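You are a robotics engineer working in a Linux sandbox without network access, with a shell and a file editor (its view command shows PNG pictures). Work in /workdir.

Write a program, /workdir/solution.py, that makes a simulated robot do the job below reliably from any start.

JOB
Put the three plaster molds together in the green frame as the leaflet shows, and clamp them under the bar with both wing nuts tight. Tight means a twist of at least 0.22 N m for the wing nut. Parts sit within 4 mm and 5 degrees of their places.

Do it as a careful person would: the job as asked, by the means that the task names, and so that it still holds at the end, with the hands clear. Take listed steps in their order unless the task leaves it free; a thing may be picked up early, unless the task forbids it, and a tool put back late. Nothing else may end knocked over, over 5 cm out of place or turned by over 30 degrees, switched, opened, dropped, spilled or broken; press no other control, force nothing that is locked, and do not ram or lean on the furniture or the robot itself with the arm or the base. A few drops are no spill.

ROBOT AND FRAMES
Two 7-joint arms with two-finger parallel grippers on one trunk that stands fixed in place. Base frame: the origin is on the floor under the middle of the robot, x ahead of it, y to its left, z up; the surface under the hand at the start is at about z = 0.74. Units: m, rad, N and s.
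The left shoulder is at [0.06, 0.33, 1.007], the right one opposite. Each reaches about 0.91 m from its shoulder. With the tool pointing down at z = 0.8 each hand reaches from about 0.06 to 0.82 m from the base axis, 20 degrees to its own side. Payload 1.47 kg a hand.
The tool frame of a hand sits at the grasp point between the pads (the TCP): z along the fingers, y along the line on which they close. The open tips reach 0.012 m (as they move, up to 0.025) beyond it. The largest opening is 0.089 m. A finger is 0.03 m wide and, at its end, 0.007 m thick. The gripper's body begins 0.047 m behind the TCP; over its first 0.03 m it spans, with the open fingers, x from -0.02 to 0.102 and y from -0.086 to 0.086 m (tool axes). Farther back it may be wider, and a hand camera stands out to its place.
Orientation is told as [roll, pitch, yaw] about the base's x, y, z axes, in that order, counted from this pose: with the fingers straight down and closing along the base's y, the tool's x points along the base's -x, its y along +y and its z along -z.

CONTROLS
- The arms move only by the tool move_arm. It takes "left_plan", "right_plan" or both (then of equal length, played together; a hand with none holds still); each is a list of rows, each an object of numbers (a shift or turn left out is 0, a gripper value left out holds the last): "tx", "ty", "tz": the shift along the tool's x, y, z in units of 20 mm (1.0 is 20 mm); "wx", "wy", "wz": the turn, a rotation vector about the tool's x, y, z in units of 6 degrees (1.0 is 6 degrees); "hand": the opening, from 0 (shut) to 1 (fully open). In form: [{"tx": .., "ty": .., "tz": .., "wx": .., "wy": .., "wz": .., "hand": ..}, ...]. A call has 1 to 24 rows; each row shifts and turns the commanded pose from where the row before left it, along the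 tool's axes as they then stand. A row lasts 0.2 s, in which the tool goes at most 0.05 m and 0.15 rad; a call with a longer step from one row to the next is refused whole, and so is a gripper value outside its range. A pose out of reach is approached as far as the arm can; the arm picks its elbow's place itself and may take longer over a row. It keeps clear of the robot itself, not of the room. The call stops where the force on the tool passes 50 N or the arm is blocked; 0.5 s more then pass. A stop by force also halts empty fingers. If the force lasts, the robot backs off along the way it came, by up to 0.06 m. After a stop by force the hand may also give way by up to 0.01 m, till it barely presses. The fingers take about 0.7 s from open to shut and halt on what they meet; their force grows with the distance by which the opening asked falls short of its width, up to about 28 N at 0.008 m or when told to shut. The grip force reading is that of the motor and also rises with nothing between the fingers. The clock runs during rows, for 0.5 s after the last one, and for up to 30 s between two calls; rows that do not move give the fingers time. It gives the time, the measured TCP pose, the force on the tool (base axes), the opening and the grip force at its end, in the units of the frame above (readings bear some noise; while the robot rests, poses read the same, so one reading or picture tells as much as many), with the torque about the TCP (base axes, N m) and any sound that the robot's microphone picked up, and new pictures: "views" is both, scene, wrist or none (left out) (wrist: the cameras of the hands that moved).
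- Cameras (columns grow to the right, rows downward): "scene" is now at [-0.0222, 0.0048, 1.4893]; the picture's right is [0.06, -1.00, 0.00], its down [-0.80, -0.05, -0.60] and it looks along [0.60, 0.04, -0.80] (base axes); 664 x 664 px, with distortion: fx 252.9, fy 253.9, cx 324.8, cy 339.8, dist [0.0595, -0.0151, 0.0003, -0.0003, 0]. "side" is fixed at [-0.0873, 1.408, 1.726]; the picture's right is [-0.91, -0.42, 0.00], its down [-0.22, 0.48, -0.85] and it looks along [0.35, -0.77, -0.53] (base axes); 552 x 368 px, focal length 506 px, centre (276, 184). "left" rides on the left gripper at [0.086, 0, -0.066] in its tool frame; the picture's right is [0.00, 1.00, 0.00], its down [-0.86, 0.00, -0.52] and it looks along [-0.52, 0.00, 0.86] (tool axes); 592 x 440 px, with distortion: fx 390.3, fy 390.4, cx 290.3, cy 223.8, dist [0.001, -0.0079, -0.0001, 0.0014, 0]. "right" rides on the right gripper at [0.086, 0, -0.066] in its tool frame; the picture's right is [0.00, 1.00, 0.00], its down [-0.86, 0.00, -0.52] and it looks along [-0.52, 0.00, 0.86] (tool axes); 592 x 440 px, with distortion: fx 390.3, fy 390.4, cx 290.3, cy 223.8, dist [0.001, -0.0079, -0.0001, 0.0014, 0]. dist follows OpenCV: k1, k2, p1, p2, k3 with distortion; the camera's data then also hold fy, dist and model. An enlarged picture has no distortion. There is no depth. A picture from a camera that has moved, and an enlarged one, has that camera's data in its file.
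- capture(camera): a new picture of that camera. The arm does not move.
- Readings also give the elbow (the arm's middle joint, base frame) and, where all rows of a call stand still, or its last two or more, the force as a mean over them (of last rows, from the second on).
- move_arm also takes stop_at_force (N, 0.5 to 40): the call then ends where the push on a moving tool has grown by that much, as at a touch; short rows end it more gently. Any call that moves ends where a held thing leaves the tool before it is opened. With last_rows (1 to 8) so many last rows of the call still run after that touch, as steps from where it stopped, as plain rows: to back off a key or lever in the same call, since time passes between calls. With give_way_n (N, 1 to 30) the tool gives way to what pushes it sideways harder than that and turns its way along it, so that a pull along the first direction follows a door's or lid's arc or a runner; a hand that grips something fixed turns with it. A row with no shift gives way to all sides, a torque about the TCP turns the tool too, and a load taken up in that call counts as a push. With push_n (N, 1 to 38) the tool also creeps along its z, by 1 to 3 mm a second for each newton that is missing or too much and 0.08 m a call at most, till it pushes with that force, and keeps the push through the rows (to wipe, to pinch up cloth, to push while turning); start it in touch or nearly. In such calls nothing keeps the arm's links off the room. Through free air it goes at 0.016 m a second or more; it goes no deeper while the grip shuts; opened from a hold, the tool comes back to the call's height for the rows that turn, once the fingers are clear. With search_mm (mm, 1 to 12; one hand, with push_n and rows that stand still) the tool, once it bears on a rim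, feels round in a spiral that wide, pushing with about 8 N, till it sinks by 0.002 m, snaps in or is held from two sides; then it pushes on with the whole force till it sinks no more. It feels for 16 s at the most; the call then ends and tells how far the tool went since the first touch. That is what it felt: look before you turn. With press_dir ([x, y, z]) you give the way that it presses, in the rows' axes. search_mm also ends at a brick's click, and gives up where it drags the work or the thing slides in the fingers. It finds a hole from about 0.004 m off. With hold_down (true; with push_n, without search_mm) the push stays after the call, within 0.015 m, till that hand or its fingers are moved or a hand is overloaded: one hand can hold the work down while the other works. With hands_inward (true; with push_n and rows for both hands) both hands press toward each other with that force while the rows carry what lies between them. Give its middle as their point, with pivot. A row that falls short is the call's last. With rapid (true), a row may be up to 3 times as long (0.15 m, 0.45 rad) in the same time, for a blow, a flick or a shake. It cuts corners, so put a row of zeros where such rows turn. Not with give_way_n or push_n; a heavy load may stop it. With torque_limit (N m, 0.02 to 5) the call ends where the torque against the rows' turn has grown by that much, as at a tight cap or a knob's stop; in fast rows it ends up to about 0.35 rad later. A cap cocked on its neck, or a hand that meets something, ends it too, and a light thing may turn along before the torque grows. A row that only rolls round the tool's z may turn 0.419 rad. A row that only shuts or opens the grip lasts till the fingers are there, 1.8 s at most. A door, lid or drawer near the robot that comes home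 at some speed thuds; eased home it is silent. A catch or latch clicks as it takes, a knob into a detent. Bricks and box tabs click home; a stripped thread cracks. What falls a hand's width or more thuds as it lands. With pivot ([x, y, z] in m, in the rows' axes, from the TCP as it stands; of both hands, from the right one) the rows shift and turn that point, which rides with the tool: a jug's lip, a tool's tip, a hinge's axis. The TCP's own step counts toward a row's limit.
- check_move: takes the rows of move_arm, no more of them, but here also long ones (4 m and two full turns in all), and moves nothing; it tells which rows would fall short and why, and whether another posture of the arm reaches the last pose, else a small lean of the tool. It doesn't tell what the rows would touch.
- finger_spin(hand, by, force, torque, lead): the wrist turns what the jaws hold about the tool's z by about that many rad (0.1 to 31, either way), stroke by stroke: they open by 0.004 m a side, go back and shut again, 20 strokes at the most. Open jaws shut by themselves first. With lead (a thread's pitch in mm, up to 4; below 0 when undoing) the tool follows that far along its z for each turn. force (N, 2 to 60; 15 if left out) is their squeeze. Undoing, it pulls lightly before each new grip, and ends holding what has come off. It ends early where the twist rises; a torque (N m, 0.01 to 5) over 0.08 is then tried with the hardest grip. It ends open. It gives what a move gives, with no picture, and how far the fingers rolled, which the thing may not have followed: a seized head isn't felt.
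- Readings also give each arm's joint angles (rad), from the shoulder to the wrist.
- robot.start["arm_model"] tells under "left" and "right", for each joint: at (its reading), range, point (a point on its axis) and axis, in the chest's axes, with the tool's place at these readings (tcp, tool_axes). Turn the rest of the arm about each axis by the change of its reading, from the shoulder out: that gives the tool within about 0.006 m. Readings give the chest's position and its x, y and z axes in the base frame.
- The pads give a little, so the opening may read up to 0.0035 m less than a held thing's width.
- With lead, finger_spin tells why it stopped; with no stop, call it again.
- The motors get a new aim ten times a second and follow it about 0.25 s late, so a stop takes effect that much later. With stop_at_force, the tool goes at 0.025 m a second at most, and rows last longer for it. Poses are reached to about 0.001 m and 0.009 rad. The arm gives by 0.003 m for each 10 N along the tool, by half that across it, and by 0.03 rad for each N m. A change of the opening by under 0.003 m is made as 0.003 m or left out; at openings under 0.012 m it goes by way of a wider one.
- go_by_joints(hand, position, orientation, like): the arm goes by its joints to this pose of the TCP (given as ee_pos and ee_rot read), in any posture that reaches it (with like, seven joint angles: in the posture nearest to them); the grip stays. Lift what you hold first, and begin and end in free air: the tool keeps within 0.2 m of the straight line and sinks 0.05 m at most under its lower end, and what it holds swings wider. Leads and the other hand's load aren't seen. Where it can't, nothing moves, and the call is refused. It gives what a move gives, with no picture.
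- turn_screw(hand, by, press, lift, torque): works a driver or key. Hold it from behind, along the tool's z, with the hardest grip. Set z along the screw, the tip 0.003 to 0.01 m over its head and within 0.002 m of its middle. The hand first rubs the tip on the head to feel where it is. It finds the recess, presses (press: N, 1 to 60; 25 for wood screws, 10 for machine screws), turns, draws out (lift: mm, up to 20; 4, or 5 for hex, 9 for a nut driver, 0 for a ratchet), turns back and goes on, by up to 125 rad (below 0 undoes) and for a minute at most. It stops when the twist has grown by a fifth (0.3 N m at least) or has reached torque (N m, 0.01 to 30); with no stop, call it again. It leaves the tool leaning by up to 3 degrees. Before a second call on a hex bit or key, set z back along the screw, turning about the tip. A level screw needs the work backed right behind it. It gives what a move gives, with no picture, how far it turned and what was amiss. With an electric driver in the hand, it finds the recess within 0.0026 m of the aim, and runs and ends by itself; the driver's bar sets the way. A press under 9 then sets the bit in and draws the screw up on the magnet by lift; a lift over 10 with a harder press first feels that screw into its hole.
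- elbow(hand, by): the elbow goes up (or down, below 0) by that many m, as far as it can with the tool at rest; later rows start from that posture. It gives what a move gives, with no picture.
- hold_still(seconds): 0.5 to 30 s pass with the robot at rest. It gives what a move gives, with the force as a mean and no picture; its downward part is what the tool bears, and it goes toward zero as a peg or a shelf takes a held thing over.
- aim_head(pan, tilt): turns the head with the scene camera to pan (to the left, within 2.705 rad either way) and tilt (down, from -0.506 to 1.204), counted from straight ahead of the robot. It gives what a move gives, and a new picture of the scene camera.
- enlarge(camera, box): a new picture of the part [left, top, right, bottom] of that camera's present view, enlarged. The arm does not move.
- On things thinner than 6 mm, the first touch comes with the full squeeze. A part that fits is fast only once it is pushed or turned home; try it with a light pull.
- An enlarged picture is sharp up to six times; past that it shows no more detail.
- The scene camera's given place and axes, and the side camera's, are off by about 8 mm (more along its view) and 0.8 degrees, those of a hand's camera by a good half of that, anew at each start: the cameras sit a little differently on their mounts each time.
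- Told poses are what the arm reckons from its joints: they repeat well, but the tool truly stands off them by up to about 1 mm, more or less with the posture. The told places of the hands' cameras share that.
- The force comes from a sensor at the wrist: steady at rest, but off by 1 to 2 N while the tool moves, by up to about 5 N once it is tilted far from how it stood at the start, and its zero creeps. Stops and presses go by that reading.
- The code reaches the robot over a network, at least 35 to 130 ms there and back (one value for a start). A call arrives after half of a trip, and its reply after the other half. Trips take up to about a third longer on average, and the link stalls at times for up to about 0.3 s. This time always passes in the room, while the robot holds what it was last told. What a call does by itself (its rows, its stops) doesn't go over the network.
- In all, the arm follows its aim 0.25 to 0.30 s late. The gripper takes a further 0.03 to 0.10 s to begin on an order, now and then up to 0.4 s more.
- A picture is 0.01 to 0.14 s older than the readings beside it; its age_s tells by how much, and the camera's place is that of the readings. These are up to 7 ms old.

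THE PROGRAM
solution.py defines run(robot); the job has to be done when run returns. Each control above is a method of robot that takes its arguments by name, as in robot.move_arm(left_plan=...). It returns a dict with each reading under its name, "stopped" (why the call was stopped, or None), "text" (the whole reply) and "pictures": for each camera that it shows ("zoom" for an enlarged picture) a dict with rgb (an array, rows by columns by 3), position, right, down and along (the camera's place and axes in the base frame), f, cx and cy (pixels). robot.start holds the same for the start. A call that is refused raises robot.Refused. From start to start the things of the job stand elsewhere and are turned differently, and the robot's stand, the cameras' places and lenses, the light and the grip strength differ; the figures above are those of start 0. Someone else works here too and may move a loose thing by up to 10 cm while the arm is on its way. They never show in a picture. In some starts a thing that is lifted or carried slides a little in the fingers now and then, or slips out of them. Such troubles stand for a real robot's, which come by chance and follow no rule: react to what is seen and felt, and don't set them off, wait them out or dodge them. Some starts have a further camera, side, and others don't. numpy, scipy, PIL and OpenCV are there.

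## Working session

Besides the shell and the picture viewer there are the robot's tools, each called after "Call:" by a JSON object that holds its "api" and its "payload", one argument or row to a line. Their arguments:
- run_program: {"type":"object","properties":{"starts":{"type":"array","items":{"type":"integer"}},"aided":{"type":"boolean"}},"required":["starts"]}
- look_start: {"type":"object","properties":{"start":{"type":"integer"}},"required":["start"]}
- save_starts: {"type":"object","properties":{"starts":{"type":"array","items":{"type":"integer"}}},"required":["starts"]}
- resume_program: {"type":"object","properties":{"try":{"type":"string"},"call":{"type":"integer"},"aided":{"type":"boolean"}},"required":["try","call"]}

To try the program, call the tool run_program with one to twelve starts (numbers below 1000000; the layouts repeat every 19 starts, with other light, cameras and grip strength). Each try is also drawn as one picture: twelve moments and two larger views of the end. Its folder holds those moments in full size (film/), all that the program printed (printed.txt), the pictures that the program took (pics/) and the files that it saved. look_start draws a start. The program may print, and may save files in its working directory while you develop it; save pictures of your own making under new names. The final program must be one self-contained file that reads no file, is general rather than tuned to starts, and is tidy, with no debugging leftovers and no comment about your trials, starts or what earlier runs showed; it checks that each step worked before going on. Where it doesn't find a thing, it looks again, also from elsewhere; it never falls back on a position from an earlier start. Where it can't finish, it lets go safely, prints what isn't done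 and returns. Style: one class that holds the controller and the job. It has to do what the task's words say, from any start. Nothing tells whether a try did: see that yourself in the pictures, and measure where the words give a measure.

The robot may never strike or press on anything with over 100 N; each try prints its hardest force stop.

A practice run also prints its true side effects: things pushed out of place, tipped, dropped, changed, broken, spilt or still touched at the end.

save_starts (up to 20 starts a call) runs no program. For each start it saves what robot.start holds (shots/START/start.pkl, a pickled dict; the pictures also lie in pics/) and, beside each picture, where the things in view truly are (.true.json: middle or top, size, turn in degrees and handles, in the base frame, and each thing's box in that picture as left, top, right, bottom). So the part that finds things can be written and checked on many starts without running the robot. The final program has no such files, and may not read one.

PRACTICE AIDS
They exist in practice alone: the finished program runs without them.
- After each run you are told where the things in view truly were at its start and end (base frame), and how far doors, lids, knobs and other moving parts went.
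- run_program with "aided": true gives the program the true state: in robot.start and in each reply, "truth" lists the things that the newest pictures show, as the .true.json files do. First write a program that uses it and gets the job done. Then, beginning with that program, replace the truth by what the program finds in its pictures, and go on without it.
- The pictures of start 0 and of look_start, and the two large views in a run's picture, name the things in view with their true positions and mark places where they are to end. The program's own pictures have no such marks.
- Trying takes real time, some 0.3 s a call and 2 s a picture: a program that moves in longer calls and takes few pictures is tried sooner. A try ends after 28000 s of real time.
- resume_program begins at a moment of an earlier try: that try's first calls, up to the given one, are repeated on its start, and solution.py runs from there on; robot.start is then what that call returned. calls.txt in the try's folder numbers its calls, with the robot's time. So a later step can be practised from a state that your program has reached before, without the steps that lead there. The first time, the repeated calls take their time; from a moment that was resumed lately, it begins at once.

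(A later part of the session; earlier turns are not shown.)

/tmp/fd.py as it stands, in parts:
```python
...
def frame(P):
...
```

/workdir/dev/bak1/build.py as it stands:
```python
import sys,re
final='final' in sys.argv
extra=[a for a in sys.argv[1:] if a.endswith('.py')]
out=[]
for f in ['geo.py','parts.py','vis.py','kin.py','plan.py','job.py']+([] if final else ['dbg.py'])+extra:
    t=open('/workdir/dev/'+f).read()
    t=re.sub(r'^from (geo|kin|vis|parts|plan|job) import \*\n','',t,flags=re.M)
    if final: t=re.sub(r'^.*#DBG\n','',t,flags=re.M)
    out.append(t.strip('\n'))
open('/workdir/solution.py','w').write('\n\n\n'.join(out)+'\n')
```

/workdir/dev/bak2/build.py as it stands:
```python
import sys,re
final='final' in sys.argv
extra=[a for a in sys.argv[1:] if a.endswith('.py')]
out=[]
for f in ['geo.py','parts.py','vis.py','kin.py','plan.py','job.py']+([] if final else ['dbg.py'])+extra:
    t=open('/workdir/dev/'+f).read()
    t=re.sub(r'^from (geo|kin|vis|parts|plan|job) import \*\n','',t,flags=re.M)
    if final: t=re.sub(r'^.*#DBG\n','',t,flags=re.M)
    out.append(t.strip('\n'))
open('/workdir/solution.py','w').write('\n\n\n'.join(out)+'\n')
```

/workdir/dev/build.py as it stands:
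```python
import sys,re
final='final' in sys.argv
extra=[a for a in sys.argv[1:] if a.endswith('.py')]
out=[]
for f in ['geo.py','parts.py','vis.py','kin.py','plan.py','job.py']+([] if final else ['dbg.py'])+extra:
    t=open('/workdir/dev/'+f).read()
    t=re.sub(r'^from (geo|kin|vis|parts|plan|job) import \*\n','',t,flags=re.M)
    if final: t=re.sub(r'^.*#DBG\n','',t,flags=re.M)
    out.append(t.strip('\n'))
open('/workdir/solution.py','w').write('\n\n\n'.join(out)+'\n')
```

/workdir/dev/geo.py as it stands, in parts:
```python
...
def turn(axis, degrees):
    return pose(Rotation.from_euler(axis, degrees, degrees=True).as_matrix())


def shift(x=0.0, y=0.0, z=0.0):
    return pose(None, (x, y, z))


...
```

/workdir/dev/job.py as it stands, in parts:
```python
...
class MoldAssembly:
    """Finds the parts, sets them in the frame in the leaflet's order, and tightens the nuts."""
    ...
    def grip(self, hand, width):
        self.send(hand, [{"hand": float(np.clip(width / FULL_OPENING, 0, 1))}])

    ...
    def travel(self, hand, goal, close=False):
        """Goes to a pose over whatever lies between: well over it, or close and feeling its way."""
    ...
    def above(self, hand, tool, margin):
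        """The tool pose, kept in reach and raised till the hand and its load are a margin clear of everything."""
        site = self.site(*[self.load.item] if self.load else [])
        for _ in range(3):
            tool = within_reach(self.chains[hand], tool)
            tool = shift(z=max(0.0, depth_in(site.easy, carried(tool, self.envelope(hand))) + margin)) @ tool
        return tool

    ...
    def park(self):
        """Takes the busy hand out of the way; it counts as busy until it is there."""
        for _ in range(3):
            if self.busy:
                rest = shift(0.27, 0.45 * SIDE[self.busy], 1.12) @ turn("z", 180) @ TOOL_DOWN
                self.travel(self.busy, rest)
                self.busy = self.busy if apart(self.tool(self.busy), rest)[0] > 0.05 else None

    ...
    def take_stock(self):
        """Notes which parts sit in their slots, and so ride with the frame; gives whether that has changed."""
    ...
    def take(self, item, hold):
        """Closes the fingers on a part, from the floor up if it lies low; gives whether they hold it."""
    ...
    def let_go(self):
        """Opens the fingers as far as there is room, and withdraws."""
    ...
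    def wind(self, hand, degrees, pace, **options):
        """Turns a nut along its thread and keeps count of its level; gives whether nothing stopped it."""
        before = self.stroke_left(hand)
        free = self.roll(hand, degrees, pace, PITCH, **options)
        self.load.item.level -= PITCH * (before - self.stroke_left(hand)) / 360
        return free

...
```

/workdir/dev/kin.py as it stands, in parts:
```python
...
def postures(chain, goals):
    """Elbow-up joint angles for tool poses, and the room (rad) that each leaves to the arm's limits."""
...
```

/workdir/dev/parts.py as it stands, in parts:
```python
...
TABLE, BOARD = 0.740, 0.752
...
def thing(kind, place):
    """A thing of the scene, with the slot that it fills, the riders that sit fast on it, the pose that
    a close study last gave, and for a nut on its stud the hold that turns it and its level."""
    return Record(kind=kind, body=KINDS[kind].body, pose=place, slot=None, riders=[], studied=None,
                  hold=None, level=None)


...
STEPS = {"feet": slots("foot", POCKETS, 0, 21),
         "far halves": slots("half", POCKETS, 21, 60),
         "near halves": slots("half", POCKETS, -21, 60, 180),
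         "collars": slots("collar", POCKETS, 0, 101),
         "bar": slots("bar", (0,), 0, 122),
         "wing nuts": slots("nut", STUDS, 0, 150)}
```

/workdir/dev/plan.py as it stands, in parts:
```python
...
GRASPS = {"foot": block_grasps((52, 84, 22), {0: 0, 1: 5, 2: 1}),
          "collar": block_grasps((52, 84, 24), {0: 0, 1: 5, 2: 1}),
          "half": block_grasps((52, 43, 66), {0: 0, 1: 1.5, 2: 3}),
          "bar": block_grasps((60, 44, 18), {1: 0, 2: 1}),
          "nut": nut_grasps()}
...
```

Call:
{"api": "run_program", "payload": {
  "starts": [166,167,168,169,170,171,172,173,174,175,176,177]
}}

```text
start 166: the program ran to its end; ended at 1539 s after 706 calls; force stops 0; side effects: none; picture: runs/053_start166/film.png
truly, at the start (base frame, m): mold foot middle [0.687, 0.377, 0.759], turned 155.0 degrees; mold half middle [0.624, 0.266, 0.785], turned 113.0 degrees; mold half middle [0.641, -0.166, 0.785], turned 86.0 degrees; mold collar middle [0.581, -0.272, 0.764], turned -180.0 degrees; mold foot middle [0.5, 0.385, 0.763], turned -90.0 degrees; mold half middle [0.499, 0.29, 0.785], turned -90.0 degrees; mold half middle [0.501, -0.19, 0.785], turned 90.0 degrees; mold collar middle [0.5, -0.285, 0.764], turned -90.0 degrees; mold foot middle [0.376, 0.432, 0.763], turned -91.0 degrees; mold half middle [0.386, 0.29, 0.785], turned 109.0 degrees; mold half middle [0.353, 0.078, 0.785], turned 20.0 degrees; mold collar middle [0.435, -0.372, 0.758], turned 73.0 degrees; clamp bar middle [0.44, 0.05, 0.761], turned -90.0 degrees; wing nut middle [0.342, 0.193, 0.759], turned 116.0 degrees; wing nut middle [0.439, -0.172, 0.759], turned -137.0 degrees; mold board middle [0.5, 0.05, 0.746], turned -90.0 degrees
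truly, at the end (base frame, m): mold foot middle [0.561, -0.038, 0.773], turned 90.0 degrees; mold half middle [0.582, -0.038, 0.812], turned -90.0 degrees; mold half middle [0.542, 0.05, 0.812], turned 90.0 degrees; mold collar middle [0.562, 0.05, 0.852], turned 90.0 degrees; mold foot middle [0.562, 0.05, 0.773], turned -90.0 degrees; mold half middle [0.581, 0.139, 0.812], turned -90.0 degrees; mold half middle [0.542, -0.038, 0.812], turned 90.0 degrees; mold collar middle [0.562, -0.038, 0.852], turned -90.0 degrees; mold foot middle [0.561, 0.139, 0.773], turned -90.0 degrees; mold half middle [0.541, 0.139, 0.812], turned 90.0 degrees; mold half middle [0.582, 0.05, 0.812], turned -90.0 degrees; mold collar middle [0.561, 0.138, 0.852], turned -90.0 degrees; clamp bar middle [0.562, 0.05, 0.873], turned -90.0 degrees; wing nut middle [0.561, 0.2, 0.894], turned -135.0 degrees; wing nut middle [0.561, -0.1, 0.894], turned 33.0 degrees
A nut slipped out of the fingers.
The molds are together and clamped.

start 167: the program ran to its end; ended at 1438 s after 674 calls; force stops 0; side effects: none; picture: runs/053_start167/film.png
truly, at the start (base frame, m): mold foot middle [0.515, 0.385, 0.763], turned -90.0 degrees; mold half middle [0.498, 0.278, 0.785], turned -48.0 degrees; mold half middle [0.53, -0.188, 0.785], turned 69.0 degrees; mold collar middle [0.513, -0.3, 0.764], turned -102.0 degrees; mold foot middle [0.4, 0.385, 0.763], turned -90.0 degrees; mold half middle [0.394, 0.274, 0.785], turned -70.0 degrees; mold half middle [0.422, -0.172, 0.785], turned 169.0 degrees; mold collar middle [0.396, -0.362, 0.76], turned -33.0 degrees; mold foot middle [0.26, 0.453, 0.76], turned 68.0 degrees; mold half middle [0.29, 0.336, 0.785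], turned -10.0 degrees; mold half middle [0.26, -0.125, 0.785], turned -93.0 degrees; mold collar middle [0.291, -0.382, 0.758], turned 3.0 degrees; clamp bar middle [0.34, 0.05, 0.761], turned -90.0 degrees; wing nut middle [0.272, 0.02, 0.759], turned 80.0 degrees; wing nut middle [0.259, -0.273, 0.759], turned 103.0 degrees; mold frame middle [0.46, 0.05, 0.821], turned -90.0 degrees
truly, at the end (base frame, m): mold foot middle [0.461, 0.049, 0.773], turned -90.0 degrees; mold half middle [0.482, 0.137, 0.812], turned -90.0 degrees; mold half middle [0.442, 0.05, 0.812], turned 90.0 degrees; mold collar middle [0.462, -0.038, 0.852], turned 90.0 degrees; mold foot middle [0.461, 0.137, 0.773], turned -90.0 degrees; mold half middle [0.441, -0.039, 0.812], turned 90.0 degrees; mold half middle [0.482, 0.05, 0.812], turned -90.0 degrees; mold collar middle [0.462, 0.05, 0.852], turned -90.0 degrees; mold foot middle [0.461, -0.038, 0.773], turned 90.0 degrees; mold half middle [0.442, 0.137, 0.812], turned 90.0 degrees; mold half middle [0.481, -0.038, 0.812], turned -89.0 degrees; mold collar middle [0.462, 0.137, 0.852], turned -90.0 degrees; clamp bar middle [0.461, 0.05, 0.873], turned -90.0 degrees; wing nut middle [0.461, -0.1, 0.894], turned -86.0 degrees; wing nut middle [0.461, 0.2, 0.894], turned -157.0 degrees
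A nut slipped out of the fingers.
The molds are together and clamped.

start 168: the program ran to its end; ended at 1426 s after 670 calls; force stops 0; side effects: none; picture: runs/053_start168/film.png
truly, at the start (base frame, m): mold foot middle [0.565, 0.335, 0.763], turned -90.0 degrees; mold half middle [0.688, 0.28, 0.762], turned -69.0 degrees; mold half middle [0.515, -0.214, 0.785], turned -11.0 degrees; mold collar middle [0.548, -0.371, 0.764], turned 156.0 degrees; mold foot middle [0.45, 0.335, 0.763], turned -90.0 degrees; mold half middle [0.479, 0.219, 0.785], turned 88.0 degrees; mold half middle [0.451, -0.24, 0.785], turned 90.0 degrees; mold collar middle [0.395, -0.428, 0.759], turned 133.0 degrees; mold foot middle [0.335, 0.38, 0.763], turned 0.0 degrees; mold half middle [0.356, 0.239, 0.785], turned 63.0 degrees; mold half middle [0.299, -0.131, 0.785], turned 19.0 degrees; mold collar middle [0.335, -0.335, 0.764], turned -90.0 degrees; clamp bar middle [0.39, 0.0, 0.761], turned -90.0 degrees; wing nut middle [0.331, 0.147, 0.759], turned -22.0 degrees; wing nut middle [0.305, -0.002, 0.759], turned 131.0 degrees; mold frame middle [0.51, 0.0, 0.821], turned -90.0 degrees
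truly, at the end (base frame, m): mold foot middle [0.511, 0.0, 0.773], turned -90.0 degrees; mold half middle [0.491, -0.088, 0.812], turned 90.0 degrees; mold half middle [0.531, 0.001, 0.812], turned -90.0 degrees; mold collar middle [0.512, -0.088, 0.852], turned -90.0 degrees; mold foot middle [0.511, 0.089, 0.773], turned -90.0 degrees; mold half middle [0.491, 0.0, 0.812], turned 90.0 degrees; mold half middle [0.531, 0.089, 0.812], turned -90.0 degrees; mold collar middle [0.512, 0.001, 0.852], turned -90.0 degrees; mold foot middle [0.511, -0.088, 0.773], turned 90.0 degrees; mold half middle [0.491, 0.089, 0.812], turned 90.0 degrees; mold half middle [0.531, -0.088, 0.812], turned -90.0 degrees; mold collar middle [0.511, 0.089, 0.852], turned 90.0 degrees; clamp bar middle [0.511, 0.001, 0.873], turned -90.0 degrees; wing nut middle [0.511, 0.151, 0.894], turned -151.0 degrees; wing nut middle [0.51, -0.149, 0.894], turned -134.0 degrees
The molds are together and clamped.

start 169: the program ran to its end; ended at 1446 s after 698 calls; force stops 0; side effects: none; picture: runs/053_start169/film.png
truly, at the start (base frame, m): mold foot middle [0.565, 0.335, 0.763], turned -90.0 degrees; mold half middle [0.549, 0.24, 0.785], turned -90.0 degrees; mold half middle [0.589, -0.212, 0.785], turned 28.0 degrees; mold collar middle [0.348, -0.307, 0.764], turned 98.0 degrees; mold foot middle [0.45, 0.335, 0.763], turned -90.0 degrees; mold half middle [0.382, 0.258, 0.785], turned -75.0 degrees; mold half middle [0.451, -0.24, 0.785], turned 90.0 degrees; mold collar middle [0.45, -0.335, 0.764], turned -90.0 degrees; mold foot middle [0.332, 0.366, 0.763], turned 95.0 degrees; mold half middle [0.295, 0.229, 0.785], turned 171.0 degrees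; mold half middle [0.277, -0.442, 0.761], turned -25.0 degrees; mold collar middle [0.436, -0.425, 0.758], turned -75.0 degrees; clamp bar middle [0.39, 0.0, 0.761], turned -90.0 degrees; wing nut middle [0.32, 0.11, 0.763], turned -90.0 degrees; wing nut middle [0.36, -0.227, 0.759], turned -59.0 degrees; mold frame middle [0.51, 0.0, 0.821], turned -90.0 degrees
truly, at the end (base frame, m): mold foot middle [0.511, 0.0, 0.773], turned -90.0 degrees; mold half middle [0.531, -0.001, 0.812], turned -90.0 degrees; mold half middle [0.531, -0.088, 0.812], turned -90.0 degrees; mold collar middle [0.51, 0.088, 0.852], turned -90.0 degrees; mold foot middle [0.511, 0.088, 0.773], turned -90.0 degrees; mold half middle [0.531, 0.088, 0.812], turned -90.0 degrees; mold half middle [0.492, -0.088, 0.812], turned 90.0 degrees; mold collar middle [0.512, -0.088, 0.852], turned -90.0 degrees; mold foot middle [0.511, -0.089, 0.773], turned -90.0 degrees; mold half middle [0.492, 0.0, 0.812], turned 90.0 degrees; mold half middle [0.491, 0.088, 0.812], turned 90.0 degrees; mold collar middle [0.512, 0.0, 0.852], turned 90.0 degrees; clamp bar middle [0.511, 0.001, 0.873], turned 90.0 degrees; wing nut middle [0.511, -0.15, 0.894], turned -83.0 degrees; wing nut middle [0.51, 0.15, 0.894], turned 151.0 degrees
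A foot slipped out of the fingers.
A half slipped out of the fingers.
A half isn't seen where it was; looking for it.
A half isn't seen where it was; looking for it.
The molds are together and clamped.

start 170: the program ran to its end; ended at 1411 s after 677 calls; force stops 0; side effects: none; picture: runs/053_start170/film.png
truly, at the start (base frame, m): mold foot middle [0.679, 0.332, 0.76], turned -89.0 degrees; mold half middle [0.697, 0.26, 0.773], turned -6.0 degrees; mold half middle [0.717, -0.264, 0.773], turned 102.0 degrees; mold collar middle [0.391, -0.433, 0.752], turned 91.0 degrees; mold foot middle [0.5, 0.335, 0.763], turned -90.0 degrees; mold half middle [0.472, 0.246, 0.785], turned -89.0 degrees; mold half middle [0.369, -0.19, 0.785], turned 120.0 degrees; mold collar middle [0.403, -0.288, 0.764], turned 91.0 degrees; mold foot middle [0.362, 0.366, 0.763], turned 0.0 degrees; mold half middle [0.351, 0.248, 0.785], turned -176.0 degrees; mold half middle [0.366, -0.106, 0.785], turned 61.0 degrees; mold collar middle [0.632, -0.302, 0.764], turned -166.0 degrees; clamp bar middle [0.44, 0.0, 0.761], turned -90.0 degrees; wing nut middle [0.361, 0.133, 0.759], turned -10.0 degrees; wing nut middle [0.348, 0.037, 0.759], turned -23.0 degrees; mold board middle [0.5, 0.0, 0.746], turned -90.0 degrees
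truly, at the end (base frame, m): mold foot middle [0.56, -0.088, 0.773], turned -90.0 degrees; mold half middle [0.541, 0.089, 0.812], turned 90.0 degrees; mold half middle [0.541, -0.088, 0.812], turned 90.0 degrees; mold collar middle [0.56, 0.089, 0.852], turned -90.0 degrees; mold foot middle [0.56, 0.0, 0.773], turned -90.0 degrees; mold half middle [0.581, 0.089, 0.812], turned -90.0 degrees; mold half middle [0.581, -0.088, 0.812], turned -90.0 degrees; mold collar middle [0.561, 0.0, 0.852], turned 90.0 degrees; mold foot middle [0.56, 0.089, 0.773], turned -90.0 degrees; mold half middle [0.541, 0.0, 0.812], turned 90.0 degrees; mold half middle [0.581, 0.0, 0.812], turned -90.0 degrees; mold collar middle [0.561, -0.088, 0.852], turned 90.0 degrees; clamp bar middle [0.561, 0.001, 0.873], turned -90.0 degrees; wing nut middle [0.56, -0.15, 0.894], turned -144.0 degrees; wing nut middle [0.56, 0.15, 0.894], turned -145.0 degrees
A half wasn't gripped; trying anew.
The molds are together and clamped.

start 171: the program ran to its end; ended at 1309 s after 640 calls; force stops 0; side effects: none; picture: runs/053_start171/film.png
truly, at the start (base frame, m): mold foot middle [0.739, 0.375, 0.759], turned 30.0 degrees; mold half middle [0.649, 0.29, 0.785], turned -90.0 degrees; mold half middle [0.75, -0.23, 0.773], turned -66.0 degrees; mold collar middle [0.575, -0.374, 0.759], turned -175.0 degrees; mold foot middle [0.492, 0.284, 0.763], turned 29.0 degrees; mold half middle [0.579, 0.287, 0.785], turned -120.0 degrees; mold half middle [0.559, -0.169, 0.785], turned -31.0 degrees; mold collar middle [0.677, -0.349, 0.761], turned 90.0 degrees; mold foot middle [0.426, 0.423, 0.763], turned 14.0 degrees; mold half middle [0.399, 0.156, 0.785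], turned -146.0 degrees; mold half middle [0.41, -0.177, 0.785], turned -123.0 degrees; mold collar middle [0.432, -0.351, 0.761], turned -96.0 degrees; clamp bar middle [0.49, 0.05, 0.761], turned -90.0 degrees; wing nut middle [0.363, 0.246, 0.751], turned 128.0 degrees; wing nut middle [0.42, -0.06, 0.763], turned -90.0 degrees; mold board middle [0.55, 0.05, 0.746], turned -90.0 degrees
truly, at the end (base frame, m): mold foot middle [0.611, -0.039, 0.773], turned 90.0 degrees; mold half middle [0.631, 0.138, 0.812], turned -90.0 degrees; mold half middle [0.592, 0.05, 0.812], turned 90.0 degrees; mold collar middle [0.612, -0.038, 0.852], turned -89.0 degrees; mold foot middle [0.611, 0.05, 0.773], turned 90.0 degrees; mold half middle [0.592, 0.137, 0.812], turned 90.0 degrees; mold half middle [0.592, -0.038, 0.812], turned 90.0 degrees; mold collar middle [0.612, 0.138, 0.852], turned 90.0 degrees; mold foot middle [0.611, 0.137, 0.773], turned 90.0 degrees; mold half middle [0.632, 0.05, 0.812], turned -90.0 degrees; mold half middle [0.632, -0.038, 0.812], turned -90.0 degrees; mold collar middle [0.611, 0.049, 0.852], turned 90.0 degrees; clamp bar middle [0.611, 0.051, 0.873], turned -90.0 degrees; wing nut middle [0.61, 0.2, 0.894], turned 39.0 degrees; wing nut middle [0.611, -0.1, 0.894], turned 41.0 degrees
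A foot slipped out of the fingers.
A half wasn't gripped; trying anew.
The molds are together and clamped.

start 172: the program ran to its end; ended at 1412 s after 664 calls; force stops 0; side effects: none; picture: runs/053_start172/film.png
truly, at the start (base frame, m): mold foot middle [0.565, 0.285, 0.763], turned -90.0 degrees; mold half middle [0.55, 0.194, 0.785], turned -131.0 degrees; mold half middle [0.643, -0.308, 0.773], turned 0.0 degrees; mold collar middle [0.591, -0.473, 0.759], turned -12.0 degrees; mold foot middle [0.45, 0.285, 0.763], turned -90.0 degrees; mold half middle [0.449, 0.19, 0.785], turned -90.0 degrees; mold half middle [0.43, -0.269, 0.785], turned -174.0 degrees; mold collar middle [0.485, -0.385, 0.764], turned -94.0 degrees; mold foot middle [0.321, 0.322, 0.763], turned -108.0 degrees; mold half middle [0.351, 0.205, 0.785], turned 99.0 degrees; mold half middle [0.295, -0.216, 0.785], turned -35.0 degrees; mold collar middle [0.38, -0.45, 0.762], turned 168.0 degrees; clamp bar middle [0.39, -0.05, 0.761], turned -90.0 degrees; wing nut middle [0.264, 0.167, 0.751], turned 113.0 degrees; wing nut middle [0.319, -0.079, 0.759], turned -172.0 degrees; mold board middle [0.45, -0.05, 0.746], turned -90.0 degrees
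truly, at the end (base frame, m): mold foot middle [0.51, -0.049, 0.773], turned -90.0 degrees; mold half middle [0.531, 0.037, 0.812], turned -90.0 degrees; mold half middle [0.53, -0.138, 0.812], turned -90.0 degrees; mold collar middle [0.511, -0.049, 0.852], turned -91.0 degrees; mold foot middle [0.511, 0.038, 0.773], turned -90.0 degrees; mold half middle [0.531, -0.049, 0.812], turned -90.0 degrees; mold half middle [0.491, -0.138, 0.812], turned 90.0 degrees; mold collar middle [0.511, -0.138, 0.852], turned -90.0 degrees; mold foot middle [0.51, -0.138, 0.773], turned 90.0 degrees; mold half middle [0.491, 0.038, 0.812], turned 90.0 degrees; mold half middle [0.491, -0.049, 0.812], turned 90.0 degrees; mold collar middle [0.511, 0.037, 0.852], turned -91.0 degrees; clamp bar middle [0.509, -0.051, 0.873], turned -90.0 degrees; wing nut middle [0.509, -0.199, 0.894], turned -112.0 degrees; wing nut middle [0.51, 0.101, 0.894], turned -152.0 degrees
A half slipped out of the fingers.
A half wasn't gripped; trying anew.
The molds are together and clamped.

start 173: the program ran to its end; ended at 1534 s after 704 calls; force stops 0; side effects: none; picture: runs/053_start173/film.png
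truly, at the start (base frame, m): mold foot middle [0.59, 0.358, 0.757], turned 178.0 degrees; mold half middle [0.476, 0.284, 0.785], turned 14.0 degrees; mold half middle [0.497, -0.18, 0.785], turned -175.0 degrees; mold collar middle [0.506, -0.36, 0.761], turned 160.0 degrees; mold foot middle [0.4, 0.385, 0.763], turned -90.0 degrees; mold half middle [0.39, 0.286, 0.785], turned 109.0 degrees; mold half middle [0.413, -0.19, 0.785], turned 102.0 degrees; mold collar middle [0.391, -0.367, 0.752], turned 90.0 degrees; mold foot middle [0.283, 0.354, 0.763], turned -111.0 degrees; mold half middle [0.264, 0.243, 0.785], turned -68.0 degrees; mold half middle [0.301, -0.19, 0.785], turned 90.0 degrees; mold collar middle [0.348, -0.282, 0.764], turned -115.0 degrees; clamp bar middle [0.34, 0.05, 0.761], turned -90.0 degrees; wing nut middle [0.237, -0.101, 0.757], turned -44.0 degrees; wing nut middle [0.277, 0.003, 0.759], turned 47.0 degrees; mold frame middle [0.46, 0.05, 0.821], turned -90.0 degrees
truly, at the end (base frame, m): mold foot middle [0.459, 0.139, 0.773], turned -90.0 degrees; mold half middle [0.48, 0.139, 0.812], turned -90.0 degrees; mold half middle [0.479, -0.036, 0.812], turned -90.0 degrees; mold collar middle [0.459, -0.036, 0.852], turned -90.0 degrees; mold foot middle [0.459, 0.051, 0.773], turned -90.0 degrees; mold half middle [0.44, 0.138, 0.812], turned 90.0 degrees; mold half middle [0.479, 0.051, 0.812], turned -90.0 degrees; mold collar middle [0.459, 0.051, 0.852], turned -90.0 degrees; mold foot middle [0.459, -0.036, 0.773], turned 90.0 degrees; mold half middle [0.44, 0.051, 0.812], turned 90.0 degrees; mold half middle [0.439, -0.037, 0.812], turned 90.0 degrees; mold collar middle [0.46, 0.138, 0.852], turned 90.0 degrees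; clamp bar middle [0.458, 0.052, 0.873], turned -90.0 degrees; wing nut middle [0.459, 0.201, 0.894], turned -144.0 degrees; wing nut middle [0.458, -0.099, 0.894], turned -131.0 degrees
A foot wasn't gripped; trying anew.
A collar slipped out of the fingers.
The molds are together and clamped.

start 174: the program ran to its end; ended at 1358 s after 663 calls; force stops 0; side effects: none; picture: runs/053_start174/film.png
truly, at the start (base frame, m): mold foot middle [0.571, 0.326, 0.762], turned -110.0 degrees; mold half middle [0.472, 0.249, 0.785], turned 170.0 degrees; mold half middle [0.61, -0.312, 0.766], turned -105.0 degrees; mold collar middle [0.398, -0.433, 0.758], turned 129.0 degrees; mold foot middle [0.409, 0.326, 0.763], turned 77.0 degrees; mold half middle [0.399, 0.24, 0.785], turned -90.0 degrees; mold half middle [0.423, -0.214, 0.785], turned 170.0 degrees; mold collar middle [0.548, -0.359, 0.764], turned -55.0 degrees; mold foot middle [0.276, 0.369, 0.763], turned -67.0 degrees; mold half middle [0.313, 0.239, 0.785], turned -10.0 degrees; mold half middle [0.279, -0.233, 0.785], turned 82.0 degrees; mold collar middle [0.3, -0.428, 0.758], turned -178.0 degrees; clamp bar middle [0.34, 0.0, 0.761], turned -90.0 degrees; wing nut middle [0.265, -0.017, 0.759], turned 152.0 degrees; wing nut middle [0.252, 0.041, 0.759], turned 135.0 degrees; mold frame middle [0.46, 0.0, 0.821], turned -90.0 degrees
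truly, at the end (base frame, m): mold foot middle [0.46, 0.0, 0.773], turned -90.0 degrees; mold half middle [0.481, 0.087, 0.812], turned -90.0 degrees; mold half middle [0.441, -0.088, 0.812], turned 90.0 degrees; mold collar middle [0.462, 0.0, 0.852], turned -90.0 degrees; mold foot middle [0.461, -0.088, 0.773], turned 90.0 degrees; mold half middle [0.481, 0.0, 0.812], turned -90.0 degrees; mold half middle [0.481, -0.088, 0.812], turned -90.0 degrees; mold collar middle [0.462, -0.088, 0.852], turned -90.0 degrees; mold foot middle [0.46, 0.087, 0.773], turned -90.0 degrees; mold half middle [0.441, 0.087, 0.812], turned 90.0 degrees; mold half middle [0.441, 0.0, 0.812], turned 90.0 degrees; mold collar middle [0.461, 0.087, 0.852], turned 90.0 degrees; clamp bar middle [0.461, -0.001, 0.873], turned -90.0 degrees; wing nut middle [0.46, -0.15, 0.894], turned 27.0 degrees; wing nut middle [0.46, 0.15, 0.894], turned 34.0 degrees
The molds are together and clamped.

start 175: the program ran to its end; ended at 1447 s after 677 calls; force stops 0; side effects: none; picture: runs/053_start175/film.png
truly, at the start (base frame, m): mold foot middle [0.589, 0.312, 0.759], turned 66.0 degrees; mold half middle [0.482, 0.232, 0.785], turned 11.0 degrees; mold half middle [0.501, -0.24, 0.785], turned 90.0 degrees; mold collar middle [0.538, -0.427, 0.758], turned 4.0 degrees; mold foot middle [0.4, 0.335, 0.763], turned -90.0 degrees; mold half middle [0.399, 0.245, 0.785], turned -10.0 degrees; mold half middle [0.401, -0.24, 0.785], turned 90.0 degrees; mold collar middle [0.404, -0.42, 0.752], turned -87.0 degrees; mold foot middle [0.274, 0.388, 0.763], turned 73.0 degrees; mold half middle [0.293, 0.3, 0.785], turned 37.0 degrees; mold half middle [0.313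, -0.226, 0.785], turned -45.0 degrees; mold collar middle [0.28, -0.411, 0.76], turned -39.0 degrees; clamp bar middle [0.34, 0.0, 0.761], turned -90.0 degrees; wing nut middle [0.262, 0.16, 0.759], turned -150.0 degrees; wing nut middle [0.261, -0.069, 0.759], turned -173.0 degrees; mold frame middle [0.46, 0.0, 0.821], turned -90.0 degrees
truly, at the end (base frame, m): mold foot middle [0.461, 0.0, 0.773], turned 90.0 degrees; mold half middle [0.48, 0.087, 0.812], turned -90.0 degrees; mold half middle [0.442, 0.0, 0.812], turned 90.0 degrees; mold collar middle [0.462, -0.087, 0.852], turned 90.0 degrees; mold foot middle [0.461, 0.087, 0.773], turned -90.0 degrees; mold half middle [0.481, 0.0, 0.812], turned -90.0 degrees; mold half middle [0.441, -0.088, 0.812], turned 90.0 degrees; mold collar middle [0.46, 0.087, 0.852], turned 90.0 degrees; mold foot middle [0.461, -0.088, 0.773], turned 90.0 degrees; mold half middle [0.44, 0.087, 0.812], turned 90.0 degrees; mold half middle [0.481, -0.088, 0.812], turned -90.0 degrees; mold collar middle [0.462, 0.001, 0.852], turned -90.0 degrees; clamp bar middle [0.461, -0.001, 0.873], turned -90.0 degrees; wing nut middle [0.461, -0.15, 0.894], turned -91.0 degrees; wing nut middle [0.46, 0.15, 0.894], turned 17.0 degrees
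The molds are together and clamped.

start 176: the program ran to its end; ended at 1381 s after 642 calls; force stops 0; side effects: none; picture: runs/053_start176/film.png
truly, at the start (base frame, m): mold foot middle [0.7, 0.406, 0.758], turned -63.0 degrees; mold half middle [0.599, 0.29, 0.785], turned -90.0 degrees; mold half middle [0.601, -0.19, 0.785], turned 90.0 degrees; mold collar middle [0.603, -0.312, 0.764], turned 27.0 degrees; mold foot middle [0.532, 0.374, 0.763], turned 100.0 degrees; mold half middle [0.499, 0.29, 0.785], turned -90.0 degrees; mold half middle [0.537, -0.165, 0.785], turned 88.0 degrees; mold collar middle [0.427, -0.375, 0.759], turned -19.0 degrees; mold foot middle [0.37, 0.446, 0.762], turned 115.0 degrees; mold half middle [0.414, 0.309, 0.785], turned -5.0 degrees; mold half middle [0.346, -0.198, 0.785], turned -80.0 degrees; mold collar middle [0.385, -0.285, 0.764], turned -90.0 degrees; clamp bar middle [0.44, 0.05, 0.761], turned -90.0 degrees; wing nut middle [0.368, -0.055, 0.759], turned 68.0 degrees; wing nut middle [0.351, 0.04, 0.759], turned 94.0 degrees; mold frame middle [0.56, 0.05, 0.821], turned -90.0 degrees
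truly, at the end (base frame, m): mold foot middle [0.56, -0.038, 0.773], turned -90.0 degrees; mold half middle [0.58, 0.138, 0.812], turned -90.0 degrees; mold half middle [0.541, -0.038, 0.812], turned 90.0 degrees; mold collar middle [0.561, -0.037, 0.852], turned 90.0 degrees; mold foot middle [0.56, 0.051, 0.773], turned 90.0 degrees; mold half middle [0.58, 0.051, 0.812], turned -90.0 degrees; mold half middle [0.54, 0.138, 0.812], turned 90.0 degrees; mold collar middle [0.56, 0.138, 0.852], turned 90.0 degrees; mold foot middle [0.56, 0.138, 0.773], turned 90.0 degrees; mold half middle [0.541, 0.051, 0.812], turned 90.0 degrees; mold half middle [0.58, -0.038, 0.812], turned -90.0 degrees; mold collar middle [0.56, 0.051, 0.852], turned -90.0 degrees; clamp bar middle [0.56, 0.05, 0.873], turned -90.0 degrees; wing nut middle [0.559, 0.201, 0.894], turned -134.0 degrees; wing nut middle [0.56, -0.099, 0.894], turned -106.0 degrees
The molds are together and clamped.

start 177: the program ran to its end; ended at 1371 s after 674 calls; force stops 0; side effects: none; picture: runs/053_start177/film.png
truly, at the start (base frame, m): mold foot middle [0.625, 0.395, 0.761], turned 57.0 degrees; mold half middle [0.601, 0.265, 0.785], turned 148.0 degrees; mold half middle [0.662, -0.218, 0.773], turned 137.0 degrees; mold collar middle [0.581, -0.32, 0.764], turned -33.0 degrees; mold foot middle [0.45, 0.385, 0.763], turned -90.0 degrees; mold half middle [0.449, 0.29, 0.785], turned -90.0 degrees; mold half middle [0.468, -0.16, 0.785], turned 96.0 degrees; mold collar middle [0.45, -0.285, 0.764], turned -90.0 degrees; mold foot middle [0.303, 0.429, 0.763], turned 169.0 degrees; mold half middle [0.303, 0.329, 0.785], turned 81.0 degrees; mold half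 middle [0.337, -0.193, 0.785], turned -107.0 degrees; mold collar middle [0.401, -0.381, 0.758], turned 175.0 degrees; clamp bar middle [0.39, 0.05, 0.761], turned -90.0 degrees; wing nut middle [0.338, 0.262, 0.759], turned 40.0 degrees; wing nut middle [0.32, -0.344, 0.753], turned -163.0 degrees; mold frame middle [0.51, 0.05, 0.821], turned -90.0 degrees
truly, at the end (base frame, m): mold foot middle [0.511, 0.138, 0.773], turned -90.0 degrees; mold half middle [0.532, 0.138, 0.812], turned -90.0 degrees; mold half middle [0.492, 0.05, 0.812], turned 90.0 degrees; mold collar middle [0.512, -0.039, 0.852], turned -90.0 degrees; mold foot middle [0.511, 0.05, 0.773], turned -90.0 degrees; mold half middle [0.492, -0.039, 0.812], turned 90.0 degrees; mold half middle [0.532, 0.05, 0.812], turned -90.0 degrees; mold collar middle [0.512, 0.05, 0.852], turned -90.0 degrees; mold foot middle [0.511, -0.038, 0.773], turned 90.0 degrees; mold half middle [0.492, 0.138, 0.812], turned 90.0 degrees; mold half middle [0.531, -0.039, 0.812], turned -90.0 degrees; mold collar middle [0.512, 0.138, 0.852], turned 90.0 degrees; clamp bar middle [0.511, 0.051, 0.873], turned -90.0 degrees; wing nut middle [0.511, 0.2, 0.894], turned -139.0 degrees; wing nut middle [0.51, -0.1, 0.894], turned -140.0 degrees
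The molds are together and clamped.
```

```bash
cd /workdir/runs; ls 053_start166 | head -20; tail -12 053_start166/calls.txt | cut -c1-400; cmp /workdir/solution.py /workdir/dev/final_backup_6.py && echo same
```

```text
calls.txt
film
film.png
pics
printed.txt
solution.py
695 1511.1 s hold_still
696 1518.1 s move_arm
697 1522.2 s move_arm
698 1525.6 s move_arm
699 1526.6 s move_arm
700 1527.5 s move_arm
701 1528.4 s move_arm
702 1529.4 s move_arm
703 1530.5 s move_arm
704 1532.4 s move_arm
705 1537.6 s move_arm
706 1539.2 s elbow
same
```

View /workdir/runs/053_start169/film.png

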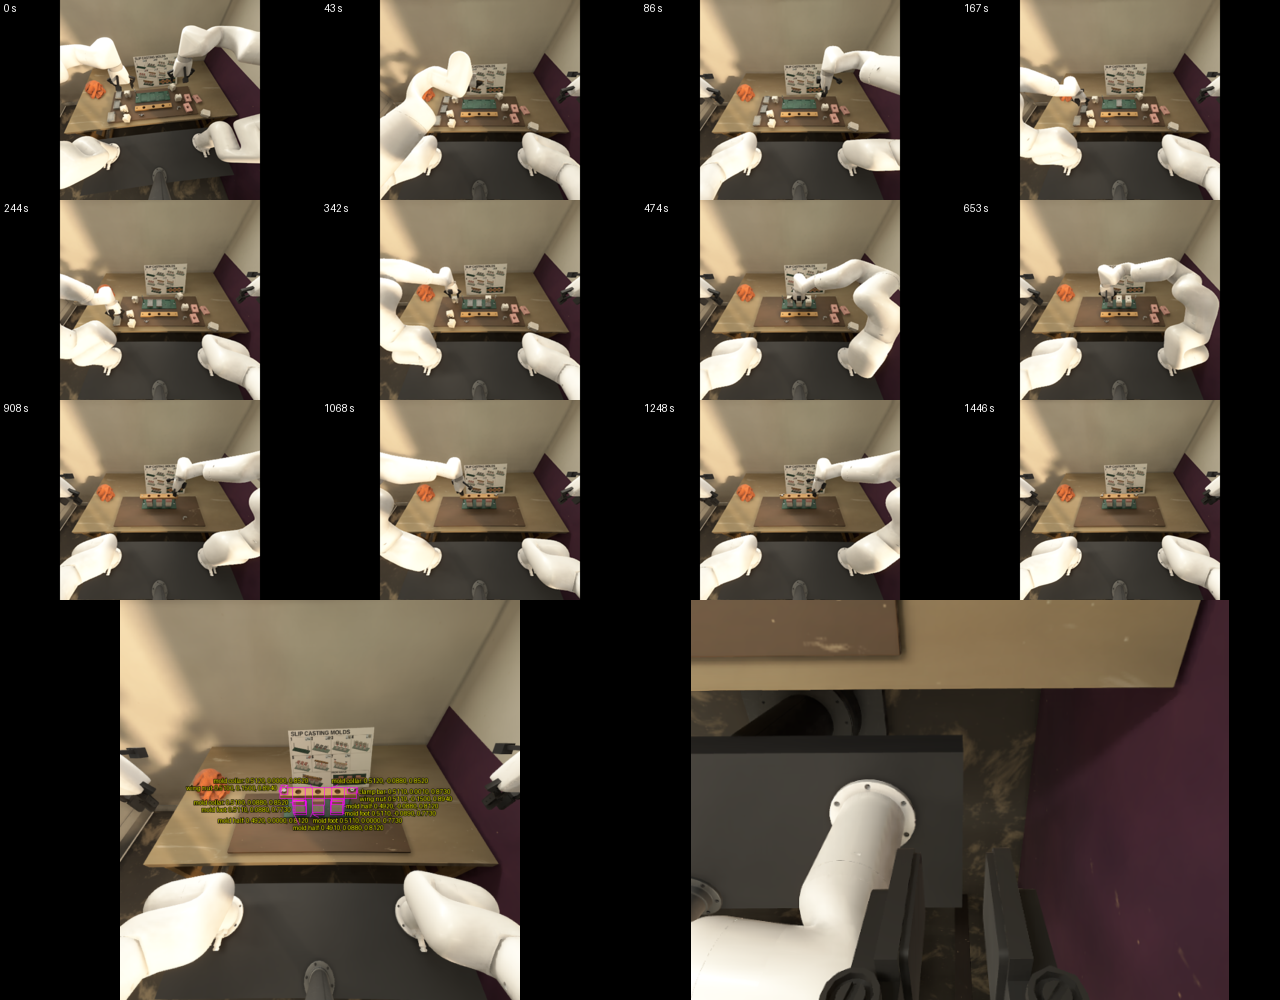

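```bash
cd /workdir/dev; cat probe_test.py | head -60; echo ------; cat mkwarm.py | head -40; echo -----; cat dbg.py; grep -n "def nut_grasps" -A22 plan.py; sed -n 195,210p plan.py
```

```text
def run(robot):
    m = MoldAssembly(robot)
    h = "left"
    start = m.tool(h)
    home = shift(-0.025, -0.146 - start[1, 3], 0) @ start
    m.drive(h, glide(m.aims[h], home))
    def probe(home, w, back, axis, sign, room):
        z = 0.865 - back * MM + finger_tip(w)
        a = shift(0.469 - room - home[0, 3], 0, z - home[2, 3]) @ home
        m.drive(h, glide(m.aims[h], shift(a[0, 3] - m.aims[h][0, 3]) @ m.aims[h]))
        m.drive(h, glide(m.aims[h], a))
        ok = m.feel(h, shift(room - 0.003) @ a, 2.5, room - 0.003)
        pts = hand_skin(w, 0.0)
        model = (sign * pts[pts[:, 2] > finger_tip(w) - back * MM][:, axis]).max()
        print("axis", axis, sign, "w", round(m.opening(h), 4), "back", back, ok, "extent %.1f model %.1f" % (1000 * (0.469 - m.tool(h)[0, 3]), 1000 * model))
        m.drive(h, glide(m.aims[h], a))
    for w, backs in ((0.004, (80, 70, 60, 52, 45, 38, 25)), (0.054, (52, 40, 34, 25, 15, 9, 4))):
        m.grip(h, w)
        for back in backs:
            probe(home, w, back, 1, 1, w / 2 + (0.062 if back > 55 else 0.036))
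        m.drive(h, glide(m.aims[h], shift(-0.02) @ m.aims[h]))
    up = shift(0.36 - m.aims[h][0, 3], 0.008, 0.95 - m.aims[h][2, 3]) @ m.aims[h]
    m.drive(h, glide(m.aims[h], up))
    for a in (90, -90):
        if (up @ turn("z", a))[0, 0] < -0.9:
            home = up @ turn("z", a)
    m.drive(h, glide(m.aims[h], home))
    print(m.tool(h).round(2))
    for back in (105, 90, 78, 70, 60, 45, 25, 4):
        probe(home, 0.054, back, 0, -1, 0.05)
    m.drive(h, glide(m.aims[h], home))
------
"""mkwarm.py RUN gNNN hand: writes warm_test.py, which restores the program's beliefs at that glance."""
import sys,pickle
run,g,hand=sys.argv[1:4]
mounts=eval([l for l in open(run+'/log.txt') if l.startswith('STATE')][0][6:])[0]
th=[(k,p.round(6).tolist()) for k,p in pickle.load(open(f'{run}/{g}.pkl','rb'))[3]]
open('warm_test.py','w').write(f'''
def run(robot):
    m = MoldAssembly(robot)
    m.mounts = {{h: np.array(x) for h, x in {mounts!r}.items()}}
    m.scene = [thing(k, np.array(p)) for k, p in {th!r}]
    m.frame, m.board = m.scene[:2]; m.anchor = m.frame.pose
    m.busy, m.seen = {hand!r}, len(m.scene)
    m.take_stock()
    try:
        m.assemble()
        m.tighten()
    except Exception:
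        import traceback; LOG(traceback.format_exc()); print("failed")
    m.park()
    STATE(m)
''')
-----
_log = open("log.txt", "w")
_n = [0]
def LOG(*a): print(*a, file=_log, flush=True)
def show(t, rated=True):
    r = getattr(t, "rating", None) if rated else None
    return "%s %s yaw %.1f tilt %.1f" % (t.kind, (t.pose[:3, 3] * 1000).round(1).tolist(), heading(t.pose), np.degrees(np.arccos(np.clip(t.pose[2, 2], -1, 1)))) + (" R%.2f/%.2f/%.2f" % (r.edges, r.colour, r.length) if r else "")
def SAVE(view, scene):
    import pickle
    _n[0] += 1
    im = np.clip(view.image, 0, 255).astype(np.uint8).copy()
    for t in scene:
        for u in edges_in(view, t, scene)[1]:
            cv2.circle(im, (int(u[0] * 16), int(u[1] * 16)), 12, (255, 0, 0), -1, cv2.LINE_AA, 4)
    cv2.imwrite("g%03d.jpg" % _n[0], im[..., ::-1], [1, 88])
    pickle.dump((view.told, view.pose, view.fingers[0].pose, [(t.kind, t.pose) for t in scene]), open("g%03d.pkl" % _n[0], "wb"))
    LOG("  saved g%03d" % _n[0])
def STATE(m):
    LOG("END t", m.reply["t"])
    LOG("STATE", repr(({h: x.round(6).tolist() for h, x in m.mounts.items()}, [(t.kind, t.pose.round(6).tolist()) for t in m.scene])))
np.set_printoptions(suppress=True, linewidth=200)
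139:def nut_grasps():
140-    """A nut is screwed on by the faces of its wings, and turned over by their tips."""
141-    grasps = [Record(tool=grasp_pose(1, side, 0, (0, 0, 0), 0, -2.5, 0.0033), width=0.0033, cost=0.0, final=True,
142-                     rough=False) for side in (1, -1)]
143-    bites = [*product((0, 5, -5, 9, -9), (5, 8)), (9, 3.5), (-9, 3.5)]
144-    for side, angle, (across, past) in product((1, -1), range(0, 360, 5), bites):
145-        grasps.append(Record(tool=grasp_pose(0, side, angle, (0, 0, 2.4), across, past, 0.046), width=0.046,
146-                             cost=(across / 12) ** 2 + (8 - past) / 5, final=False, rough=False))
147-    return grasps
148-
149-
150-def hung_straight(seat, grasp):
151-    """A nut's seat in the fingers, with its base where it is but turned as the grasp would have it."""
152-    base = KINDS["nut"].body.low * UP
153-    return shift(*moved(seat, base) - moved(inverse(grasp), base)) @ inverse(grasp)
154-
155-
156-def bearing(item):
157-    """The pose that a thing's grasps go by: a nut that has rolled on to one wing is taken as if level."""
158-    roll = (np.degrees(np.arctan2(*item.pose[2, :2])) + 90) % 180 - 90
159-    rolled = item.kind == "nut" and abs(item.pose[2, 2]) < 0.5 and abs(roll) < 16
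160-    return item.pose @ turn("z", -roll) if rolled else item.pose
161-
    """Grasps for a nut that lies askew, as at the board's edge: shallow ones by its wings' tips, and plumb ones."""
    grasps = [(nut.pose @ grasp_pose(0, side, angle, (0, 0, 2.4), across, 2, 0.046), 0.046, 3.5 + (across / 12) ** 2)
              for side, angle, across in product((1, -1), range(0, 360, 10), (0, 6, -6, 10, -10))]
    return [Record(tool=inverse(bearing(nut)) @ tool, width=width, cost=cost, final=False, rough=True)
            for tool, width, cost in grasps + list(plumb_pinches(site, nut))]


GRASPS = {"foot": block_grasps((52, 84, 22), {0: 0, 1: 5, 2: 1}),
          "collar": block_grasps((52, 84, 24), {0: 0, 1: 5, 2: 1}),
          "half": block_grasps((52, 43, 66), {0: 0, 1: 1.5, 2: 3}),
          "bar": block_grasps((60, 44, 18), {1: 0, 2: 1}),
          "nut": nut_grasps()}
ALONG_THE_BAR = [Record(tool=grasp_pose(1, side, 0, (x, 0, 0), 0, past, 0.044), width=0.044,
                        cost=abs(x) / 100 + (past < 0), final=True, rough=False)
                 for side, x, past in product((1, -1), range(-150, 151, 15), (4, -3))]
```

```bash
cd /workdir/runs; for s in 166 172 173; do echo == $s; tail -42 053_start$s/calls.txt | awk '{printf "%s:%s:%s  ", $1,$2,$4}'; echo; done
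```

```text
== 166
665:1465.6:hold_still  666:1466.7:hold_still  667:1467.8:hold_still  668:1471.6:move_arm  669:1474.9:move_arm  670:1476.2:move_arm  671:1477.1:move_arm  672:1478.1:move_arm  673:1478.9:move_arm  674:1479.8:move_arm  675:1480.7:move_arm  676:1481.6:move_arm  677:1482.5:move_arm  678:1483.3:move_arm  679:1484.2:move_arm  680:1485.1:move_arm  681:1486.0:move_arm  682:1486.8:move_arm  683:1488.2:move_arm  684:1490.1:move_arm  685:1490.9:move_arm  686:1496.6:move_arm  687:1497.9:move_arm  688:1503.5:move_arm  689:1505.0:move_arm  690:1505.1:capture  691:1506.7:hold_still  692:1507.8:hold_still  693:1508.9:hold_still  694:1510.0:hold_still  695:1511.1:hold_still  696:1518.1:move_arm  697:1522.2:move_arm  698:1525.6:move_arm  699:1526.6:move_arm  700:1527.5:move_arm  701:1528.4:move_arm  702:1529.4:move_arm  703:1530.5:move_arm  704:1532.4:move_arm  705:1537.6:move_arm  706:1539.2:elbow  
== 172
623:1338.5:move_arm  624:1339.3:move_arm  625:1340.1:move_arm  626:1341.2:move_arm  627:1343.0:move_arm  628:1344.4:move_arm  629:1349.3:move_arm  630:1354.8:move_arm  631:1355.8:move_arm  632:1355.9:capture  633:1357.4:hold_still  634:1358.4:hold_still  635:1359.5:hold_still  636:1360.6:hold_still  637:1361.7:hold_still  638:1365.3:move_arm  639:1368.6:move_arm  640:1369.8:move_arm  641:1370.6:move_arm  642:1371.4:move_arm  643:1372.2:move_arm  644:1373.3:move_arm  645:1375.1:move_arm  646:1376.4:move_arm  647:1382.0:move_arm  648:1383.0:move_arm  649:1387.8:move_arm  650:1387.8:capture  651:1389.2:hold_still  652:1390.2:hold_still  653:1391.3:hold_still  654:1392.4:hold_still  655:1393.4:hold_still  656:1397.0:move_arm  657:1400.3:move_arm  658:1401.3:move_arm  659:1402.2:move_arm  660:1403.0:move_arm  661:1403.8:move_arm  662:1404.8:move_arm  663:1406.8:move_arm  664:1411.8:move_arm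  
== 173
663:1460.2:move_arm  664:1461.1:move_arm  665:1462.2:move_arm  666:1464.0:move_arm  667:1464.9:move_arm  668:1470.7:move_arm  669:1475.2:move_arm  670:1475.3:capture  671:1476.9:hold_still  672:1478.0:hold_still  673:1479.1:hold_still  674:1480.2:hold_still  675:1481.3:hold_still  676:1485.0:move_arm  677:1488.4:move_arm  678:1489.4:move_arm  679:1490.3:move_arm  680:1491.1:move_arm  681:1492.0:move_arm  682:1493.1:move_arm  683:1494.9:move_arm  684:1495.8:move_arm  685:1500.4:move_arm  686:1505.8:move_arm  687:1505.9:capture  688:1507.3:hold_still  689:1508.4:hold_still  690:1509.5:hold_still  691:1510.6:hold_still  692:1511.8:hold_still  693:1515.5:move_arm  694:1518.9:move_arm  695:1519.9:move_arm  696:1520.8:move_arm  697:1521.6:move_arm  698:1522.5:move_arm  699:1523.3:move_arm  700:1524.2:move_arm  701:1525.0:move_arm  702:1526.2:move_arm  703:1528.0:move_arm  704:1533.5:move_arm  
```

```bash
cd /workdir/dev; cat > mkgauge.py <<'EOF'
import sys
# usage: mkgauge.py fx fy  x1 y1 a1  x2 y2 a2
v=list(map(float,sys.argv[1:]))
open('warm_test.py','w').write(f'''
def run(robot):
    m = MoldAssembly(robot)
    fx, fy = {v[0]}, {v[1]}
    base = shift(fx, fy, BOARD) @ turn("z", -90)
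    m.scene = [thing("frame", base), thing("board", shift(-0.06) @ base), thing("leaflet", shift(fx + 0.16, fy, TABLE) @ turn("z", -90))]
    m.frame, m.board = m.scene[:2]; m.anchor = m.frame.pose
    m.scene += [thing(k, m.frame.pose @ s) for k, pl in STEPS.values() if k != "nut" for s in pl]
    m.take_stock()
    for x, y, a in {[tuple(v[2:5]), tuple(v[5:8])]!r}:
        hand = "left" if y > fy else "right"
        nut = thing("nut", shift(x, y, 0.894) @ turn("z", a))
        m.scene.append(nut)
        holds = [Record(**dict(vars(g), hand=hand)) for g in GRASPS["nut"] if g.final]
        angles = postures(m.chains[hand], np.array([nut.pose @ h.tool for h in holds]))[0][:, 6]
        hold = holds[np.abs(m.chains[hand].sense * angles + 0.6).argmin()]
        m.grip(hand, hold.width + 0.014)
        m.travel(hand, m.above(hand, nut.pose @ hold.tool @ shift(z=-0.085), 0.01))
        zero = np.mean([robot.hold_still(seconds=0.5)[hand + "_ft_torque"][2] for _ in range(5)])
        if not m.take(nut, hold):
            print("not taken"); continue
        nut.level, nut.hold, felt = 0.894, hold, []
        for _ in range(14):
            m.wind(hand, 1.5, 16, torque_limit=0.6)
            felt.append(round(m.reply[hand + "_ft_torque"][2] - zero, 2))
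        print(hand, "torque per 1.5 deg", felt)
        m.let_go()
    m.park()
''')
EOF
python mkgauge.py 0.561 0.05 0.561 0.2 -135 0.561 -0.1 33; python build.py warm_test.py
```

```text
(no output)
```

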